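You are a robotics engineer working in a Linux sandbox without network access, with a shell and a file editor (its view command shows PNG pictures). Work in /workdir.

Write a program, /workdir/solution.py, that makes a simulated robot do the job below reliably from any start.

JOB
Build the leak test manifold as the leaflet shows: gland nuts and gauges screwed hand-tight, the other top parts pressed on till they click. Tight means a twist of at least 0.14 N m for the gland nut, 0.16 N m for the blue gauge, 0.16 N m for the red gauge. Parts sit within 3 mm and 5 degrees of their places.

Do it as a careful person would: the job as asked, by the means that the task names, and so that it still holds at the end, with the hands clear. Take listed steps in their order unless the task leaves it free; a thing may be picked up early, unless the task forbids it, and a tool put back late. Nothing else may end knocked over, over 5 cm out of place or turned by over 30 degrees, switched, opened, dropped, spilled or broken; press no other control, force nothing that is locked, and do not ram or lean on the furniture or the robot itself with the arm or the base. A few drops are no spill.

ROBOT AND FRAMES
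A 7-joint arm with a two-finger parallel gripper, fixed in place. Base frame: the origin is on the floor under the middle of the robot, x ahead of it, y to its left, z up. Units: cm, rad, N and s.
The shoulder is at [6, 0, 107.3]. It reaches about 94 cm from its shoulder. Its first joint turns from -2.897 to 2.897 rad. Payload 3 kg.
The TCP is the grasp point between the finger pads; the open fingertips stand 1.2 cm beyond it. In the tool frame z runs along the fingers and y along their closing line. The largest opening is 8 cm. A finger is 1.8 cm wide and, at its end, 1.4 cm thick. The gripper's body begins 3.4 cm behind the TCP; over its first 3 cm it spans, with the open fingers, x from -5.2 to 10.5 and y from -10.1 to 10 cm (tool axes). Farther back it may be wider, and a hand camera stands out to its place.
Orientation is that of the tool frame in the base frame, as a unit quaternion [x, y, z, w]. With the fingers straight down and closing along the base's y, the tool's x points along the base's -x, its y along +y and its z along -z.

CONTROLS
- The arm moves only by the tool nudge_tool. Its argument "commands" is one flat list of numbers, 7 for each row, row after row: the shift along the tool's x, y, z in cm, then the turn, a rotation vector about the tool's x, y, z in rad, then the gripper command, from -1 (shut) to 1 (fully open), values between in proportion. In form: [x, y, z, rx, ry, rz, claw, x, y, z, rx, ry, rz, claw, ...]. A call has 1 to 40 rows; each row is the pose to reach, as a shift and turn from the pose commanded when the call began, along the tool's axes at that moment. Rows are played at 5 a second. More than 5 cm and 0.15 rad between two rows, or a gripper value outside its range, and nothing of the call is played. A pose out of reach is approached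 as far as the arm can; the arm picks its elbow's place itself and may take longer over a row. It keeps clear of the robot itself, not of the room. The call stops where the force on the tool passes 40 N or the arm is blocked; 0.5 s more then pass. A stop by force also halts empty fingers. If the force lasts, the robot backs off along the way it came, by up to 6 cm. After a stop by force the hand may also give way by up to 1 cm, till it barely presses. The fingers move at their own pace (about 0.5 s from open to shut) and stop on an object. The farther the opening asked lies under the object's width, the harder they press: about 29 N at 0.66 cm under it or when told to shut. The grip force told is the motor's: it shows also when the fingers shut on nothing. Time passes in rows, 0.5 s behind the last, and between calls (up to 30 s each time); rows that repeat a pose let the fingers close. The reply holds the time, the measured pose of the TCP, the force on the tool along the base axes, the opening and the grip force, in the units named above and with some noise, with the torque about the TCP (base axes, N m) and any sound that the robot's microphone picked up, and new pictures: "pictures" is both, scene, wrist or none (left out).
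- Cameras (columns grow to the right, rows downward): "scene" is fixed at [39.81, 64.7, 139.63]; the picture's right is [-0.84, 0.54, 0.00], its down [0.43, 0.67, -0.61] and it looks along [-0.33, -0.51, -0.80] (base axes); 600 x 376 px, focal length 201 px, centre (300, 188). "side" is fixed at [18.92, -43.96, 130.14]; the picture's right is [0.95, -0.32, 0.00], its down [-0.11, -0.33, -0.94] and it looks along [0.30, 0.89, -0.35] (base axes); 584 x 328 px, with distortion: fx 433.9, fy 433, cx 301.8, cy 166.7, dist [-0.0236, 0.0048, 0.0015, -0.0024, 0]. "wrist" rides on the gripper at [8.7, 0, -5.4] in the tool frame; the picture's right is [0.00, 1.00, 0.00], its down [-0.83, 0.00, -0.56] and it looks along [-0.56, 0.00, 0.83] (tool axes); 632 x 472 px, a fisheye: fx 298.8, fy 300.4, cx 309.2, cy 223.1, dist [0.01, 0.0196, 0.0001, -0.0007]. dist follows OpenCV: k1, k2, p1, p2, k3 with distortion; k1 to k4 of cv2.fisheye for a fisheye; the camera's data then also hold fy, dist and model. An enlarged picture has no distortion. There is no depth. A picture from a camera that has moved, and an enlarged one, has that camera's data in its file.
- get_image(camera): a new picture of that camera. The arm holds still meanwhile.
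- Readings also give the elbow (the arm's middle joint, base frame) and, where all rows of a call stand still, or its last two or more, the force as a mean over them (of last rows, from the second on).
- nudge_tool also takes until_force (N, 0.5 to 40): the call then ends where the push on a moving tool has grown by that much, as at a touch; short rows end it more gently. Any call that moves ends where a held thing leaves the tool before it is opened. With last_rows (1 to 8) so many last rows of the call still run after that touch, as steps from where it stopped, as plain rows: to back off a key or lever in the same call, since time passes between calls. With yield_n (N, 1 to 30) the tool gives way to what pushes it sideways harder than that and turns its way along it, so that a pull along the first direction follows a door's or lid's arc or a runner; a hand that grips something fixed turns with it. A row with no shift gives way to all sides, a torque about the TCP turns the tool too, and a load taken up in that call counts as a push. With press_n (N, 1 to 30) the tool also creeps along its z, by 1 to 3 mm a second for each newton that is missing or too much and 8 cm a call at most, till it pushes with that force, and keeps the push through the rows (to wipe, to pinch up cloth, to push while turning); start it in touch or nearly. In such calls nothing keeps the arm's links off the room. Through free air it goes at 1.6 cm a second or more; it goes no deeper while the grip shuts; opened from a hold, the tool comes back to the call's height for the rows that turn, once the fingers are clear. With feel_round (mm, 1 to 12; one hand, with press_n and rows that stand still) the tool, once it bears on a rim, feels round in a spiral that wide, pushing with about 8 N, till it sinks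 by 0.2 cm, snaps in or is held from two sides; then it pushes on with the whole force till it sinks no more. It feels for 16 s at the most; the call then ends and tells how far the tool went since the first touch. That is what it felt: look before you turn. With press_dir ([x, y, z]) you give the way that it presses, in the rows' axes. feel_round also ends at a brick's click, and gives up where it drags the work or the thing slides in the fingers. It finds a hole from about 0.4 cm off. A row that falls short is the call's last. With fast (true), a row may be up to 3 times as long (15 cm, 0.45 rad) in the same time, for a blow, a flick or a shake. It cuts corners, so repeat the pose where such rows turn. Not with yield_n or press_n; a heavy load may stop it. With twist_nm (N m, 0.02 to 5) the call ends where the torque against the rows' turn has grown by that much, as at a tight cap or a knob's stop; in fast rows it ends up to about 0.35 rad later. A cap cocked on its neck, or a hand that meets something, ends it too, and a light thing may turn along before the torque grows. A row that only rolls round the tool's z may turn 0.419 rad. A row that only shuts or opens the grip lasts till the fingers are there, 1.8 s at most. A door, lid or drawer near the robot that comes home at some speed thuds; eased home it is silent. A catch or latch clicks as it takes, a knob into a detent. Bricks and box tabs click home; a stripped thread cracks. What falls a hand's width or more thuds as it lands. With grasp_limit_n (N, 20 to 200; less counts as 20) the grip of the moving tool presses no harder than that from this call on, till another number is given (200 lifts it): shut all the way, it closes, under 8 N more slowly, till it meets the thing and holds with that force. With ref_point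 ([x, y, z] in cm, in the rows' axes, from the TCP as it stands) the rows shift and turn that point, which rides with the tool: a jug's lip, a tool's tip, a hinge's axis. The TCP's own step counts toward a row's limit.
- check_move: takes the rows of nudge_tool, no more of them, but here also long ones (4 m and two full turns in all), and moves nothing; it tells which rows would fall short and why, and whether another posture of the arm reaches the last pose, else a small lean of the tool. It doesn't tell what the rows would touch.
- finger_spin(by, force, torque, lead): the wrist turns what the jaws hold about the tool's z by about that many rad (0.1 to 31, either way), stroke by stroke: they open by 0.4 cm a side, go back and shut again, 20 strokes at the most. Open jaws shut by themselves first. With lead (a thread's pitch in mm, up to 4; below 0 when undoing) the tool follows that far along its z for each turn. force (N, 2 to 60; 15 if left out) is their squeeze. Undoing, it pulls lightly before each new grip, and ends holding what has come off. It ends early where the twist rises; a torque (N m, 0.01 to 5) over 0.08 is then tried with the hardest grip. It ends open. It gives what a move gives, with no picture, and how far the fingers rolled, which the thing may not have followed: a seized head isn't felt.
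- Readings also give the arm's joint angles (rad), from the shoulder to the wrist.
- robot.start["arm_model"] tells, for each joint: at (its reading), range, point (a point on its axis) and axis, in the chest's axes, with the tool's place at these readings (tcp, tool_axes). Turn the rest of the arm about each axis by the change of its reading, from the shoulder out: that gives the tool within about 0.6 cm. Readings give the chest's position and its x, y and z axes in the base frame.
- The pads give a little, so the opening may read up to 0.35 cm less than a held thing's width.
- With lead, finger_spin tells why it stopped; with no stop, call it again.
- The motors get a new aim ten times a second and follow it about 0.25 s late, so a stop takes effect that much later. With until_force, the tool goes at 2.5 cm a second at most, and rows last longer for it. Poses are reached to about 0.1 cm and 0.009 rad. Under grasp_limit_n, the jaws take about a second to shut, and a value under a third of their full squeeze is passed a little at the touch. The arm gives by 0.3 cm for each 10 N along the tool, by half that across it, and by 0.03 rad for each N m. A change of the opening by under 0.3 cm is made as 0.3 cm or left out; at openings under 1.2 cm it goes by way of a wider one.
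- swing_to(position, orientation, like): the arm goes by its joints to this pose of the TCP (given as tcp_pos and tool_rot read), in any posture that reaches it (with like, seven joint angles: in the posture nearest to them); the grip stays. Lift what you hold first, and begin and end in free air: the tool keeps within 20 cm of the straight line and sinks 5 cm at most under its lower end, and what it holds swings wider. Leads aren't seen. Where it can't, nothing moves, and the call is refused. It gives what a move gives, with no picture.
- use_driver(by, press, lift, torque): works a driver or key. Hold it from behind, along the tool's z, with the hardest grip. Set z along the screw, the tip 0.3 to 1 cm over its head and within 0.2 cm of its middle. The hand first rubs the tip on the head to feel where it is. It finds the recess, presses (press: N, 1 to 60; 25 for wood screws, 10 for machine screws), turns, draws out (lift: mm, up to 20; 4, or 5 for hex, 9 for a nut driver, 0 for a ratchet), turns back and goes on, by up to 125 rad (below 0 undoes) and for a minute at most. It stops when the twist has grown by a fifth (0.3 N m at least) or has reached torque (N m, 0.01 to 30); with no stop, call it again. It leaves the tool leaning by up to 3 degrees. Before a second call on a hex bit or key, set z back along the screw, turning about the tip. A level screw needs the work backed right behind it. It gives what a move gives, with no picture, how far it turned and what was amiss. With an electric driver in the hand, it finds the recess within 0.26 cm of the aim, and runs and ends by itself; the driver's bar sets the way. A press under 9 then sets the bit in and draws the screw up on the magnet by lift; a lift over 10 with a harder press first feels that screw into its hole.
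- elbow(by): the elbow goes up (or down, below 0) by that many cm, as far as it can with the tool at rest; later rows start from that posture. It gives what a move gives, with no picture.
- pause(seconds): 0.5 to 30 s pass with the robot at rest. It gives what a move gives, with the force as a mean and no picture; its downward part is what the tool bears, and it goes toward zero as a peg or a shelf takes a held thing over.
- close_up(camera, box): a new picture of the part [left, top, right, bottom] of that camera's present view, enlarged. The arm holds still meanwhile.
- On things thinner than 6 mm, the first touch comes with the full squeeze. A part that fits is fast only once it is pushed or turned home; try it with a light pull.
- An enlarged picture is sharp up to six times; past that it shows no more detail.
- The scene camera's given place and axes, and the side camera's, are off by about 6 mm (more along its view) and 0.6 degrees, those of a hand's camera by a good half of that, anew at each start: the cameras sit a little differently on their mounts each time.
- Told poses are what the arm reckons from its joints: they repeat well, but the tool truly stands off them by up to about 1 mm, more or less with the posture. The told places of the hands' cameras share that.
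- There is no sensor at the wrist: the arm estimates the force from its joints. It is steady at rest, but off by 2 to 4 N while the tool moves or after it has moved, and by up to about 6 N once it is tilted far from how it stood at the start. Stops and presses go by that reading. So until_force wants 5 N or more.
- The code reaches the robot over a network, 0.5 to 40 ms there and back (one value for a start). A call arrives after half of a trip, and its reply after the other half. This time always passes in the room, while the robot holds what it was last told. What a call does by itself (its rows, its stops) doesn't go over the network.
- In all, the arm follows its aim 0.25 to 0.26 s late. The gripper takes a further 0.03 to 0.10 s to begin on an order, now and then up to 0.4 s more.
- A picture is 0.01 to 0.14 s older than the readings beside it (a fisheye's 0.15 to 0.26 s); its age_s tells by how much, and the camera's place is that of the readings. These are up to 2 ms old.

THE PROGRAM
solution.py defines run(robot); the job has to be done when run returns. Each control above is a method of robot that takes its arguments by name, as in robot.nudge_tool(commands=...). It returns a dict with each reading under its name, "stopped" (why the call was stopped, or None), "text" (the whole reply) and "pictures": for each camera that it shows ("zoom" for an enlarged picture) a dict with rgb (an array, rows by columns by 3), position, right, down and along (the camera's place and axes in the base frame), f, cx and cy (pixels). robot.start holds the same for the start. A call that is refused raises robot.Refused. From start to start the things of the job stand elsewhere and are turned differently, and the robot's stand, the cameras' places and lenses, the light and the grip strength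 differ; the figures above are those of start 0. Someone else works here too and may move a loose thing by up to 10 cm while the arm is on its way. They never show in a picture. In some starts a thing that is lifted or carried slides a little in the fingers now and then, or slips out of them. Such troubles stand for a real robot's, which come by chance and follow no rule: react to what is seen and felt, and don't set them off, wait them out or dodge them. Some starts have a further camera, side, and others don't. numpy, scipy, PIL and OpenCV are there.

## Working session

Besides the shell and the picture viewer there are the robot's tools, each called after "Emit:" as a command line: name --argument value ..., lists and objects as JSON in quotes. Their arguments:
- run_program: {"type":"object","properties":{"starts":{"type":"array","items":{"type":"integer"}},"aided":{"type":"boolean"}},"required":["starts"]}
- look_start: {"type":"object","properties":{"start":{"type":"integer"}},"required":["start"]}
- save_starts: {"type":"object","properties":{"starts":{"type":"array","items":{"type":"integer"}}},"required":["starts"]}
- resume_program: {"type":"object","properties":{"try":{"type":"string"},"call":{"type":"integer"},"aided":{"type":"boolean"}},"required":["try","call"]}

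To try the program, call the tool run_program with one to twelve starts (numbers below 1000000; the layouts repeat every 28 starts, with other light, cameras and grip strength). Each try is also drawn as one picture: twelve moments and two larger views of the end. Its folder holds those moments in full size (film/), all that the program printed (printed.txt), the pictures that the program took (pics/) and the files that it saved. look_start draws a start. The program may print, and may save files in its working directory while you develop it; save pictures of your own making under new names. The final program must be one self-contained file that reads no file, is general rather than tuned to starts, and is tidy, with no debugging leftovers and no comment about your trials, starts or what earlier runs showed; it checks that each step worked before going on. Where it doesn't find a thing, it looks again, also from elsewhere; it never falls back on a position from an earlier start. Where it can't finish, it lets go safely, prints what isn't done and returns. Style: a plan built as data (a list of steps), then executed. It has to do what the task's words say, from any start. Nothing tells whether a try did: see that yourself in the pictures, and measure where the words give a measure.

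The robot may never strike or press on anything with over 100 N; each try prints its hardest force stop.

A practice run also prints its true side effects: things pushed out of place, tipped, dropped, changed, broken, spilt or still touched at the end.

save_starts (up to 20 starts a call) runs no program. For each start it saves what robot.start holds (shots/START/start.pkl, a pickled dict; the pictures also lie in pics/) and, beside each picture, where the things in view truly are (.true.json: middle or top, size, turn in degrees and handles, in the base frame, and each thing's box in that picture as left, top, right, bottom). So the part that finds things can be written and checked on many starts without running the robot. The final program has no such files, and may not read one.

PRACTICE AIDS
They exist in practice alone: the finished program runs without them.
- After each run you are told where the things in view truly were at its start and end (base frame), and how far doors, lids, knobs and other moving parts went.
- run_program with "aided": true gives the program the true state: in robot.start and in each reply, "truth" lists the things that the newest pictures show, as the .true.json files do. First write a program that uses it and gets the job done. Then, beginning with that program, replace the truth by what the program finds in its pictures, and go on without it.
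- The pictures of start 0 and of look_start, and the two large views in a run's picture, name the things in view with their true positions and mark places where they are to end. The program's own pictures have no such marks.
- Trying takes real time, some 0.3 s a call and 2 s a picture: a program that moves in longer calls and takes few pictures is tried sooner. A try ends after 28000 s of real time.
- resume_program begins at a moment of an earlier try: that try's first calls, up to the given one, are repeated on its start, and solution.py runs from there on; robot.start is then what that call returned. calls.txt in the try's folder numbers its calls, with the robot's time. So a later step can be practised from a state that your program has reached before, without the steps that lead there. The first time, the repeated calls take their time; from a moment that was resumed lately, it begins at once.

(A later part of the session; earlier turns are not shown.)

```bash
cd /workdir && ls && ls dev && wc -l dev/p[0-9]*.py
```

```text
__pycache__
dev
ov.py
pics
runs
shots
solution.py
start0
base.py
benches.pkl
build.sh
c1.py
calib.pkl
coarse.pkl
colours.pkl
dbg.py
e1.py
e2.py
e3.py
e4.py
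e5.py
e6.py
ed.py
fixtures.pkl
found.pkl
g1.py
g2.py
g3.py
hand.py
lib.py
m.py
old5
p0_geometry.py
p1_arm.py
p2_find.py
p3_room.py
p4_fit.py
p5_parts.py
p6_see.py
p7_bench.py
p8_plan.py
p90_hand.py
p91_eye.py
p92_job.py
sh.py
t1.py
t10.py
t11.py
t12.py
t13.py
t14.py
t15.py
t16.py
t17.py
t18.py
t19.py
t2.py
t20.py
t21.py
t22.py
t23.py
t24.py
t25.py
t26.py
t3.py
t30.py
t31.py
t32.py
t33.py
t34.py
t35.py
t36.py
t37.py
t38.py
t4.py
t40.py
t41.py
t42.py
t43.py
t44.py
t45.py
t5.py
t6.py
t7.py
t8.py
t9.py
x.py
  144 dev/p0_geometry.py
  163 dev/p1_arm.py
   56 dev/p2_find.py
   73 dev/p3_room.py
  175 dev/p4_fit.py
  163 dev/p5_parts.py
  175 dev/p6_see.py
  136 dev/p7_bench.py
  292 dev/p8_plan.py
  147 dev/p90_hand.py
  138 dev/p91_eye.py
  202 dev/p92_job.py
 1864 total
```

```bash
cd /workdir && cat dev/p90_hand.py dev/p91_eye.py
```

```text
TOUCH = 7.0


class Setback(Exception):
    """Something has gone another way than planned."""


class Failure(Exception):
    """The job can't be finished."""


class Hand:
    """Moves the arm about the bench and handles the loose parts."""

    def __init__(self, arm, bench):
        self.arm, self.bench, self.planner = arm, bench, Planner(arm, bench)
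        self.held, self.width, self.misses = None, 0.0, 0

    def check(self, stopped=None):
        """Makes sure that a move has ended as planned, and that what was held still is."""
        if self.held is not None and self.arm.state["width"] < 0.3:
            kind, self.held = self.held.kind, None
            self.bench.lost[kind] = self.arm.position
            raise Setback(f"the {kind.name} has slipped out")
        if stopped:
            raise Setback(stopped)

    def travel(self, position, axes):
        """Goes up, across and down to a pose, if need be by way of a place over the mat."""
        arm, planner = self.arm, self.planner
        load = fingers(arm.opening) if self.held is None else np.vstack([fingers(self.width), self.held.skin()])
        here, goal = (arm.position, arm.axes), (position, axes)
        legs = planner.route(here, goal, load)
        for hub in [] if legs else planner.hubs():
            first, second = planner.route(here, hub, load), planner.route(hub, goal, load)
            if first and second:
                legs = first + second
                break
        if not legs:
            raise Setback("no free way for the arm")
        for p, r in legs:
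            if np.linalg.norm(p - arm.position) > 0.3 or turn_size(r, arm.axes) > 0.02:
                self.check(arm.move(p, r))
        if arm.state["elbow"][2] < arm.posture(position, axes)["elbow"][2] - 4.0:
            self.check(arm.lift_elbow())

    def come_over(self, position, axes, height, gap):
        """Travels to this height over a pose and comes down to a gap over it, or to a touch just short of that."""
        arm = self.arm
        self.travel(position + height * UP, axes)
        if arm.move(position + gap * UP, axes, 0.5, until_force=TOUCH + 3):
            gap, wanted = arm.position[2] + 0.05 - position[2], gap
            self.check(gap > wanted + 0.3 and "something is in the way")
        arm.settle(position + gap * UP, axes)
        self.check()

    def lower(self, position, axes):
        """Comes down gently to a pose; tells whether it touched something first."""
        touched = self.arm.move(position, axes, 0.15, until_force=TOUCH)
        self.check()
        return bool(touched)

    def rise(self, height):
        """Goes straight up, as far as the arm reaches, and gently at first; what is stuck fast is let go."""
        arm, goal = self.arm, self.arm.position + height * UP
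        if arm.opening < 0.3:
            arm.move(arm.position + min(height, 1.0) * UP, step=0.3, until_force=2 * TOUCH)
            if arm.state["stopped"] and arm.state["width"] > 0.3:
                self.let_go()
                raise Setback("the fingers have hold of something that is stuck")
            self.check()
        arm.move(goal, step=2.0)
        self.check()

    def let_go(self):
        self.held = None
        self.arm.set_jaws(min(self.arm.state["width"] + PLAY, 8.0))

    def take_back(self, part):
        """Shuts the fingers where the part that they last held may still be; tells whether they have it."""
        arm = self.arm
        if abs(arm.set_jaws(0.0) - self.width) > 0.35:
            self.let_go()
            return False
        self.held = Part(part.kind, [0.0, 0.0, arm.position[2] - part.centre[2]], arm.axes.T @ part.axes)
        return True

    def pick(self, part, move):
        arm, grip = self.arm, move.grip
        self.misses += 1
        arm.opening = grip.opening
        self.come_over(move.position, move.axes, part.kind.size + 2.0, 0.0)
        self.width = arm.set_jaws(0.0)
        if abs(self.width - grip.width + 0.15) > 0.4:
            arm.set_jaws(grip.opening)
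            raise Setback(f"the fingers have missed the {part.kind.name}")
        self.bench.forget(part)
        self.held, self.misses = grip.held.moved((move.position - arm.position) @ arm.axes * [1, 0, 1]), 0
        self.rise(2.0)

    def pose_for(self, goals):
        pose = self.planner.placing(self.held, goals, self.width + PLAY, self.bench.things(), self.arm.axes, 0.3)
        if pose is None:
            raise Setback(f"no way to put the {self.held.kind.name} down")
        return pose[1:]

    def set_down(self, goals):
        position, axes = self.pose_for(goals)
        self.come_over(position, axes, 2.0, 0.6)
        self.lower(position - 0.35 * UP, axes)
        part = self.held.carried(self.arm.position, self.arm.axes)
        self.bench.loose.append(Part(part.kind, part.centre, part.axes, 0.5))
        self.let_go()
        self.rise(part.kind.size + 2.0)

    def put_aside(self, choice):
        """Sets what is held down at a free spot, other than the best few that choice passes over."""
        part = self.held.carried(self.arm.position, self.arm.axes)
        spots = self.planner.free_spots(part)
        if not spots:
            raise Setback("no free spot on the mat")
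        spots = spots[choice % len(spots):]
        self.set_down(self.planner.standing(part.kind, spots) + self.planner.lying(part.kind, spots))

    def shove(self, part, start, axes, shift):
        """Pushes a part to a roomier place with the shut fingers."""
        arm = self.arm
        arm.opening, self.misses = 0.0, 0
        self.come_over(start, axes, part.kind.size + 2.0, 0.0)
        arm.move(start + shift, axes, 0.3, until_force=TOUCH + 5)
        self.bench.forget(part)
        self.bench.loose.append(part.moved(arm.position - start))
        arm.move(arm.position - 0.3 * unit(shift))
        self.rise(part.kind.size + 2.0)

    def shift(self, part):
        """Brings a part to where it is easier to take, by a push if no grip will do; tells whether there was a way."""
        move = self.planner.regrasping(part)
        push = (not move or self.misses > 2) and self.planner.shoving(part)
        if push:
            self.shove(part, *push)
        elif move:
            self.pick(part, move)
            self.set_down(move.goals)
        return bool(push or move)


STATIONS = (0.0, 22.0, -22.0)
# Where to search, as (u, v, half the width, slant): the mat from above, then closely and aslant, then round it.
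SEARCHES = ([(u, v, 13.0, 0.0) for u in STATIONS for v in (-13, 5)]
            + [(u, v, 8.0, 0.3) for v in (-18, -7, 8) for u in (-26, -13, 0, 13, 26)]
            + [(u, v, 13.0, 0.3) for u in (42, -42) for v in (-13, 5)])


class Eye:
    """Takes the hand's camera to where it sees things."""

    def __init__(self, hand):
        self.hand, self.arm, self.bench = hand, hand.arm, hand.bench
        self.used = []

    def face(self, points, distances, slant, **options):
        """Takes the camera to where it sees these points; tells whether it has got there."""
        pose = self.hand.planner.vantage(points, distances, slant, **options)
        if pose is not None:
            with suppress(Setback):
                self.hand.travel(*pose)
                return True
        return False

    def zoom(self, points, distances, slant, **options):
        """An enlarged picture of these points, if there is a place to take it from."""
        return self.arm.zoom(points) if self.face(points, distances, slant, **options) else None

    def overview(self, u):
        self.face(self.bench.area(u, -5, 14, 20), (40, 37, 44), 0.0)
        return self.arm.look()

    def find_manifold(self):
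        """Goes over the manifold and gives a picture of it; where it isn't there, looks about from farther round."""
        arm, views = self.arm, [View(picture) for picture in self.arm.robot.start["pictures"].values()]
        position, axes = np.r_[arm.position[:2], BENCH + 36], arm.axes
        for sweep in (0.5, -0.5, 0.0):
            _, place, yaw = spot_manifold(views, arm.shoulder, 95, 1.0)
            yaw += np.pi * (heading(yaw + np.pi / 2) @ (arm.shoulder - place) > 0)
            self.bench.assume(Frame([*place[:2], PLATE], yaw))
            view = self.overview(0.0)
            fit, frame = max((match_manifold(view, self.bench.manifold.moved([0, 0, flip]), 4.0) for flip in (0, np.pi)),
                             key=lambda match: match[0])
            if fit > 0.25:
                self.bench.assume(Frame([*frame.place[:2], PLATE], frame.yaw))
                return view
            arm.move(arm.shoulder + turn(sweep * UP) @ (position - arm.shoulder), turn(sweep * UP) @ axes)
            views = [other for other in views if other.picture.get("model") == "fisheye"] + [view, arm.look()]
        raise Failure("no manifold is to be seen")

    def get_bearings(self):
        """Finds the manifold and the fixed things, calibrates the hand's camera and looks over the parts."""
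        arm, bench, overviews, tiles = self.arm, self.bench, [], []
        for u in STATIONS:
            overviews.append(self.overview(u) if overviews else self.find_manifold())
            tiles += [arm.zoom(bench.area(u, v, 14, 12)) for v in (-13, 5)]
        yaws = bench.manifold.yaw + np.linspace(-0.5, 0.5, 5)
        details = [self.zoom(bench.manifold.at(rectangle(14, 6)), (24, 28), 0.2, yaws=yaws + k * np.pi / 2)
                   for k in range(4)]
        arm.mount, frame = calibrate([view for view in details if view] + overviews[:1], bench.manifold)
        for view in overviews + tiles:
            view.set_mount(arm.mount)
        bench.furnish(frame, overviews)
        for view in tiles:
            bench.update(view)

    def scan(self, centre, half=13.0, slant=0.0):
        area = centre + rectangle(half, half) @ self.bench.manifold.axes.T
        view = self.zoom(area, (10 + 2 * half) * np.array([1.0, 0.9, 1.2, 1.5]), slant)
        if view:
            self.bench.update(view)

    def inspect(self, guess):
        """Looks closely at a part, from ever new places, till two looks agree; gives the part if it is there."""
        for _ in range(3):
            view = self.zoom(guess.centre + rectangle(4.5, 4.5), (17, 21, 26, 33, 41), 0.4, but=guess, shun=self.used)
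            found = [part for part in (self.bench.update(view) if view else [])
                     if part.kind is guess.kind and part.quality > 0.2]
            self.bench.forget(guess)
            if not found:
                return None
            self.used.append(view.origin)
            before, guess = guess, min(found, key=lambda part: np.linalg.norm(part.centre - guess.centre))
            if np.linalg.norm(guess.centre - before.centre) < 2.5 and guess.axes[:, 2] @ before.axes[:, 2] > 0.85:
                break
        return guess

    def search(self):
        """Looks about, one look a turn: first at the parts that may have been mistaken, then everywhere."""
        bench = self.bench
        for part in sorted(bench.loose, key=lambda part: part.quality):
            if part in bench.loose and (bench.lacking(part.kind) < 0 or part.quality < 0.35):
                yield self.inspect(part)
        for u, v, half, slant in SEARCHES:
            yield self.scan(bench.at(u, v), half, slant)

    def find(self, kind):
        """A loose part of this kind, as a close look has just shown it."""
        blanks = []
        for _ in chain([None], self.search()):
            while True:
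                guesses = [part for part in self.bench.loose if part.kind is kind
                           and sum(np.linalg.norm(part.centre - blank) < 3.0 for blank in blanks) < 3]
                if not guesses:
                    break
                guess = max(guesses, key=lambda part: min(part.quality, 0.35) - 0.02 * part.tilt)
                part = self.inspect(guess)
                if part:
                    return part
                blanks.append(guess.centre)
                self.scan(np.r_[guess.centre[:2], MAT])
        raise Failure(f"no {kind.name} is to be seen")

    def seek_lost(self):
        """Looks for the parts that have got away: round where they fell, then all over the manifold."""
        bench = self.bench
        for kind, place in bench.lost.items():
            looks = [(np.r_[place[:2], MAT], half) for half in (13.0, 7.0)]
            for centre, half in looks + [(bench.at(u, 0, PLATE), 6.5) for u in (0, -9, 9)]:
                if bench.lacking(kind) > 0:
                    self.scan(centre, half, 0.15)

    def filling(self, port):
        """How filled a bore looks: warmer in colour than the plate, or with the edge of a small hole in it."""
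        frame = self.bench.manifold
        view = self.zoom(frame.at(port) + rectangle(3.5, 3.5), (17, 20, 24, 30), 0.0)
        if view is None:
            raise Setback("no place to look into the bore from")
        inner, plate = frame.at([*port[:2], -0.6]), frame.at([*port[:2], 0.0])
        within, round_it = (view.project(np.vstack([circle(centre, radius)[:, 0] for radius in radii]))
                            for centre, radii in ((inner, (0.42, 0.47, 0.52)), (plate, (1.4, 1.7, 2.0, 2.3))))
        glare = sample(view.rgb, round_it).max(-1)
        warmth = tones(view.shade - 12) @ np.float32([1, -1, 0])
        excess = np.median(sample(warmth, within)) - np.median(sample(warmth, round_it[glare <= max(244, glare.min())]))
        hole = max(edge_support(view, circle(centre, 0.31), 0.035 / view.pixel(inner))
                   for centre in ground_grid(inner, 0.12, 0.04, inner[2]).reshape(-1, 3))
        return excess + 0.12 * hole
```

```bash
cd /workdir && cat dev/p92_job.py dev/dbg.py
```

```text
# Heights are those of the part's foot over the plate: where it meets the port's mouth, where the fingers
# let it go, and where it ends.
Step = namedtuple("Step", "kind port mouth entry home fixing")
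PLAN = (
    [Step(SEAT, port, 0.75, 0.35, -1.8, "drop") for port in VALVES]
    + [Step(SPINDLE, port, 0.75, -0.6, -0.6, "stand") for port in VALVES]
    + [Step(NUT, port, 2.8, 0.5, 0.0, "screw") for port in VALVES]
    + [Step(STRAINER, STRAINER_PORT, 0.5, -0.4, -1.8, "drop"),
       Step(VENT, VENT_PORT, 0.0, -0.8, -0.9, "click"),
       Step(RING, STRAINER_PORT, 0.5, 0.1, 0.0, "click")]
    + [Step(kind, port, 0.0, -0.5, -0.9, "screw") for kind, port in zip(GAUGES, GAUGE_PORTS)]
    + [Step(kind, port, 1.5, 0.1, 0.0, "click") for kind, port in zip(COUPLERS, NIPPLES)]
    + [Step(kind, port, 2.8, 1.5, 1.4, "click") for kind, port in zip(HANDWHEELS, VALVES)])
ATTEMPTS = 10
# The threads: pitch (mm), least length (rad), the twist to ask for and the least that will do (N m).
PITCH, THREAD, TWIST, TIGHT = 1.5, 15.0, 0.25, 0.19
# How filled a bore looks at least with this part in it.
FILLED = {SEAT: 0.075, STRAINER: 0.3}


class Job:
    """Carries out the steps of a plan."""

    def __init__(self, robot, plan):
        self.arm, self.bench = Arm(robot), Bench(plan)
        self.hand = Hand(self.arm, self.bench)
        self.eye, self.planner = Eye(self.hand), self.hand.planner
        self.setbacks = (Setback, robot.Refused)

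    def make_room(self):
        """Moves parts away from the manifold that would be hard to get at when their turn has come."""
        bench = self.bench
        for kind, last in {step.kind: k for k, step in enumerate(bench.steps) if k}.items():
            goal = bench.goal(bench.steps[last], bench.steps[last].entry)
            fitted = [bench.goal(step, step.home) for step in bench.steps[:last]]
            for guess in [part for part in bench.loose if part.kind is kind and part.quality > 0.3]:
                if bench.block.gap(guess.centre) < 9.0 and self.planner.hemmed_in(guess, goal, fitted):
                    part = self.eye.inspect(guess)
                    if part:
                        self.hand.shift(part)

    def free(self, part):
        """Shifts a part, or else one of those that hem it in."""
        if self.hand.shift(part):
            return
        gaps = {other: gap_to(other.solids, part.skin(), 20.0).min() for other in self.bench.loose if other is not part}
        for guess in sorted(gaps, key=gaps.get)[:4]:
            other = self.eye.inspect(guess)
            if other and self.hand.shift(other):
                return
        raise Setback(f"no way to get at the {part.kind.name}")

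    def take(self, step):
        """Takes a step's part from the top. One that can't be taken so is shifted first, as is any on the manifold."""
        bench, hand = self.bench, self.hand
        for _ in range(8):
            strays = [part for part in bench.loose if bench.on_plate(part)]
            part = self.eye.inspect(strays[0]) if strays else self.eye.find(step.kind)
            if part is None:
                raise Setback(f"the {strays[0].kind.name} isn't where it was")
            direct = not strays and not bench.on_plate(part) and hand.misses <= 2
            move = direct and self.planner.fitting(part, bench.goal(step, step.entry))
            if move:
                return hand.pick(part, move)
            self.free(part)
        raise Setback(f"no way to take the {step.kind.name}")

    def insert(self, step):
        """Brings the held part into its port, by feel where it meets the rim, and lets it go there."""
        arm, hand = self.arm, self.hand
        above, drops = step.mouth - step.entry, step.fixing == "drop"
        position, axes = hand.pose_for([self.bench.goal(step, step.entry)])
        hand.come_over(position, axes, above + 1.5, above + 0.4)
        arm.clicked = False
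        beyond, slack = (0.0, 0.14) if drops else (0.6, np.clip(above / 2, 0.3, 0.6))
        for push in (8, 8, 12, 16, 0):
            touched = arm.clicked or hand.lower(np.r_[arm.position[:2], position[2] - beyond], axes)
            if not touched and not drops:
                raise Setback(f"the {step.kind.name} meets nothing in its port")
            if arm.clicked or arm.position[2] < position[2] + slack:
                return hand.let_go()
            if push:
                arm.stay(3, press_n=push, feel_round=3.5)
                hand.check()
        raise Setback(f"the {step.kind.name} doesn't go in")

    def over_top(self, step, height):
        """The hand's pose, straight down and turned as it is, with the fingertips this far over a part's top."""
        position = self.bench.goal(step, step.entry).centre + UP * (step.kind.height / 2 + TIP + height)
        return position, hand_down(np.arctan2(*-self.arm.axes[1::-1, 0]))

    def is_in(self, step):
        """Whether a part that needs no fastening is seen in its bore, or its stem is felt to stand there."""
        if step.fixing == "drop":
            return self.eye.filling(step.port) > FILLED[step.kind]
        goal = self.bench.goal(step, step.entry)
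        move = self.planner.fitting(goal, goal)
        if move is None:
            return False
        self.arm.opening = move.grip.opening
        self.hand.come_over(move.position, move.axes, 1.0, 0.0)
        width = self.arm.set_jaws(0.0)
        self.arm.set_jaws(move.grip.opening)
        return abs(width - move.grip.width + 0.1) < 0.25

    def drop(self, step):
        """Whether the part has dropped from between the fingers into its bore."""
        self.hand.rise(0.45)
        return not self.hand.take_back(self.bench.goal(step, step.mouth)) and self.is_in(step)

    def stand(self, step):
        return self.is_in(step)

    def screw(self, step):
        """Screws the part down; tells whether it has run its thread's length and is tight. If not, takes it off."""
        self.arm.settle(*self.over_top(step, -0.8))
        turned, stopped = self.arm.spin(2 * THREAD, PITCH, TWIST)
        slipped = re.search(r"([\d.]+) N m", stopped or "")
        if stopped and turned > THREAD and (float(slipped[1]) > TIGHT if slipped else "torque" in stopped):
            return True
        self.arm.spin(-turned - 3.0, PITCH, 2 * TWIST)
        self.hand.take_back(self.bench.goal(step, step.entry))
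        return False

    def click(self, step):
        """Presses on the part's top with the shut fingers; tells whether it has clicked."""
        arm, (position, axes) = self.arm, self.over_top(step, 0.6)
        if not arm.clicked:
            self.hand.rise(position[2] - arm.position[2])
            arm.set_jaws(0.0)
            arm.settle(position, axes)
            self.hand.lower(position - 1.2 * UP, axes)
        for push in (18, 26, 30, 30):
            if not arm.clicked:
                arm.stay(8, press_n=push)
        return arm.clicked

    def attempt(self, step):
        """Does a step, unless a part that had got away has fallen into its port."""
        bench = self.bench
        lost = step.kind in bench.lost and bench.lacking(step.kind) > 0
        if not (lost and step.fixing in ("drop", "stand") and self.is_in(step)):
            self.take(step)
            self.insert(step)
            bench.lost[step.kind] = self.arm.position
            if not getattr(self, step.fixing)(step):
                raise Setback(f"the {step.kind.name} isn't in place")
        bench.fit(step)
        if bench.lacking(step.kind) <= 0 or not lost:
            del bench.lost[step.kind]

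    def recover(self, count):
        """Gets back to empty fingers in free air, and to knowing where the parts are."""
        self.hand.rise(4.0)
        if self.hand.held is not None:
            self.hand.put_aside(count)
        self.eye.seek_lost()

    def persist(self, action):
        """Tries an action till it goes through."""
        for count in range(ATTEMPTS):
            try:
                if count:
                    self.recover(count - 1)
                return action()
            except self.setbacks as setback:
                print(f"Setback: {setback}")
        raise Failure("there were too many setbacks")

    def carry_out(self, step):
        self.eye.used.clear()
        if step.kind in (SPINDLE, VENT) and not any(part.kind is step.kind for part in self.bench.fitted):
            with suppress(Failure):
                self.persist(self.make_room)
        self.persist(lambda: self.attempt(step))
        self.hand.rise(step.kind.size + 2.0)

    def finish(self):
        """Lets go of what is held, on the mat or else on what is below, and takes the hand clear."""
        arm, hand = self.arm, self.hand
        with suppress(*self.setbacks):
            if hand.held is not None:
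                hand.put_aside(0)
        if hand.held is not None:
            arm.move(np.r_[arm.position[:2], MAT], step=0.5, until_force=TOUCH)
            hand.let_go()
        hand.rise(10.0)


def run(robot):
    job = Job(robot, PLAN)
    try:
        job.persist(job.eye.get_bearings)
        for step in PLAN:
            job.carry_out(step)
    except Failure as failure:
        print(f"Not done, as {failure}: " + ", ".join(step.kind.name for step in job.bench.steps))
    else:
        print("The manifold is built.")
    job.finish()


import pickle, time, traceback, os
RESUME = None
LOG = open('log.txt', 'w'); T0 = time.time(); SHOTS = []; TRUTH = [None]; CALLS = [0]; CKPT = {}
np.set_printoptions(precision=2, suppress=True, linewidth=220)
def log(*a): print(*a, file=LOG, flush=True)
STD = {'stopped','text','clock','tcp_pos','tool_rot','ft_force','ft_torque','width','grip_force','joint angles','elbow','chest position','chest axes','pictures','truth',"joints allow a turn about the tool's z of",'mean force','stops so far'}
class Spy:
    def __init__(self, robot): self.r = robot; self.start = robot.start; self.Refused = robot.Refused
    def __getattr__(self, name):
        def call(**k):
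            try: s = getattr(self.r, name)(**k)
            except self.Refused as e: log('REFUSED', name, e); raise
            CALLS[0] += 1
            if s.get('truth') is not None: TRUTH[0] = s['truth']
            if 'tcp_pos' in s and name != 'get_image':
                o = {x: v for x, v in k.items() if x not in ('commands', 'grasp_limit_n')}
                ex = {x[:14]: v for x, v in s.items() if x not in STD and 'stopped' not in x}
                if o or s['stopped'] or ex or 'grasp_limit_n' in k and k['commands'][-1] < -.99: log('     #%d' % CALLS[0], name[:5], *('%s=%s' % (x[:7], np.round(v, 2)) for x, v in o.items()), s['tcp_pos'], 'F', s['ft_force'], 'w', s['width'], (s['stopped'] or '').replace('stopped in row', 'row').replace('the force on the tool changed by as much as was asked', 'TOUCH').split('; the commanded')[0][:110], ex or '')
            return s
        return call
def nearest(kind, centre):
    c = [t for t in TRUTH[0] or [] if t['name'] == kind.name]
    return min(c, key=lambda t: np.linalg.norm(t['centre'] - centre), default=None)
def hook(cls, name, before=None, after=None):
    f = getattr(cls, name)
    def g(self, *a, **k):
        if before: before(self, *a, **k)
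        r = f(self, *a, **k)
        if after: after(self, r, *a, **k)
        return r
    setattr(cls, name, g)
def where(j, p): return '%s z%.2f tilt %d q%.2f' % (j.bench.manifold.local(p.centre)[:2].round(1), p.centre[2], np.degrees(p.tilt), p.quality)
def err(p):
    t = nearest(p.kind, p.centre)
    return t and 'err %s tilt %s' % (p.centre - t['centre'], t['tilt']) or ''
def a_inspect(j, r, guess, *a, **k): log('  inspect', guess.kind.name, r and where(j, r), 'moved %.1f' % np.linalg.norm(r.centre - guess.centre) if r else 'at ' + where(j, guess), 'was tilt %d' % np.degrees(guess.tilt) if r and abs(r.tilt - guess.tilt) > .4 else '', r and err(r))
def b_pick(j, part, m): log('  pick pitch %d lean %d cost %.1f w %.2f' % (np.degrees(m.grip.pitch), np.degrees(angle_between(m.axes[:, 2], -UP)), m.cost, m.grip.width), 'held', m.grip.held.centre, 'rough' * (m.grip.met is not m.grip.held))
def a_zoom(arm, v, *a, **k):
    SHOTS.append(dict(mount=arm.mount, truth=TRUTH[0], tcp=(arm.position, arm.axes), call=CALLS[0], step=STEP[0], by=[f.name for f in traceback.extract_stack()[-11:-2] if f.name != 'g'], bench=state_of(JOB[0].bench) if STEP[0] >= 0 else None))
    ok, b = cv2.imencode('.jpg', v.rgb, [cv2.IMWRITE_JPEG_QUALITY, 98, cv2.IMWRITE_JPEG_SAMPLING_FACTOR, cv2.IMWRITE_JPEG_SAMPLING_FACTOR_444]); SHOTS[-1]['pic'] = dict(v.picture, rgb=b, lens=dict(v.picture['lens'], rgb=np.zeros((1, 1, 3), np.uint8)))
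JOB = [None]; STEP = [-1]
def plain(o):
    if isinstance(o, Kind): return ('Kind', o.name)
    if isinstance(o, Step): return ('Step', PLAN.index(o))
    if isinstance(o, (Part, Solid, Frame)): return (type(o).__name__, {k: plain(v) for k, v in o.__dict__.items() if k != 'solids'})
    if isinstance(o, dict): return {plain(k): v for k, v in o.items()}
    return [plain(x) for x in o] if isinstance(o, list) else o
def rich(o):
    if isinstance(o, tuple) and isinstance(o[0], str):
        if o[0] == 'Kind': return next(k for k in KINDS if k.name == o[1])
        if o[0] == 'Step': return PLAN[o[1]]
        x = object.__new__(globals()[o[0]]); x.__dict__.update({k: rich(v) for k, v in o[1].items()}); return x
    if isinstance(o, dict): return {rich(k): v for k, v in o.items()}
    return [rich(x) for x in o] if isinstance(o, list) else o
def state_of(b): return pickle.dumps({k: plain(v) for k, v in b.__dict__.items()})
def b_step(j, s):
    STEP[0] = PLAN.index(s)
    log('== %d %s call %d clock %s real %d' % (STEP[0], s.kind.name, CALLS[0], j.arm.state['clock'], time.time() - T0))
    CKPT[STEP[0]] = pickle.dumps(dict(call=CALLS[0], mount=j.arm.mount, opening=j.arm.opening, state={k: v for k, v in j.arm.state.items() if k != 'pictures'}, bench=pickle.loads(state_of(j.bench))))
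hook(Job, '__init__', after=lambda j, r, *a: JOB.__setitem__(0, j))
hook(Eye, 'inspect', after=a_inspect); hook(Hand, 'pick', b_pick); hook(Arm, 'zoom', after=a_zoom)
hook(Eye, 'get_bearings', after=lambda j, r: log('bearings', j.arm.mount.round(3), j.bench.manifold.place, round(j.bench.manifold.yaw, 3), len(j.bench.loose), [(p.kind.name, where(j, p)) for p in j.bench.loose if p.quality < .3], 'lacking', [(k.name, j.bench.lacking(k)) for k in KINDS if j.bench.lacking(k)], 'shoulder', j.bench.manifold.local(j.arm.shoulder)))
hook(Job, 'carry_out', b_step)
hook(Setback, '__init__', lambda e, *a: log('  !!', *a)); hook(Failure, '__init__', lambda e, *a: log('  !!!!', *a))
hook(Eye, 'filling', after=lambda j, r, *a: log('  filling %.3f' % r))
hook(Eye, 'face', after=lambda j, r, *a, **k: r or log('  no vantage'))
hook(Eye, 'scan', after=lambda j, r, c, *a, **k: log('  scan', j.bench.manifold.local(c)[:2].round(1), *a, [(k.name, j.bench.lacking(k)) for k in KINDS if j.bench.lacking(k)], [(p.kind.name, where(j, p), err(p)) for p in j.bench.loose if j.bench.on_plate(p)]))
for c, ns in ((Job, ('insert', 'screw', 'click', 'stand', 'recover', 'make_room')), (Hand, ('set_down', 'shove', 'put_aside'))):
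    for n in ns: hook(c, n, lambda j, *a, n=n, **k: log('  ' + n))
_match = match_manifold
def match_manifold(view, frame, span):
    r = _match(view, frame, span)
    if span == 4.0: log('match %.2f' % r[0], (r[1].place - frame.place).round(1))
    return r
_run = run
def run(robot):
    spy = Spy(robot); start = robot.start
    try:
        if RESUME is None: _run(spy)
        else:
            d = pickle.load(open('/workdir/runs/%s/shots.pkl' % RESUME[0], 'rb')); c = pickle.loads(d['ckpt'][RESUME[1]])
            spy.start = start = d['start']; j = Job(spy, PLAN); CALLS[0] = c['call']
            j.arm.mount, j.arm.opening, j.arm.state = c['mount'], c['opening'], c['state']
            j.bench.__dict__.update({k: rich(v) for k, v in c['bench'].items()})
            for step in PLAN[RESUME[1]:RESUME[2]]: j.carry_out(step)
            j.finish()
    except Exception: log(traceback.format_exc()); raise
    finally:
        log('end real %d' % (time.time() - T0)); b = JOB[0].bench
        pickle.dump(dict(shots=SHOTS, manifold=(b.manifold.place, b.manifold.yaw), ckpt=CKPT, start=dict(start)), open('shots.pkl', 'wb'))
```

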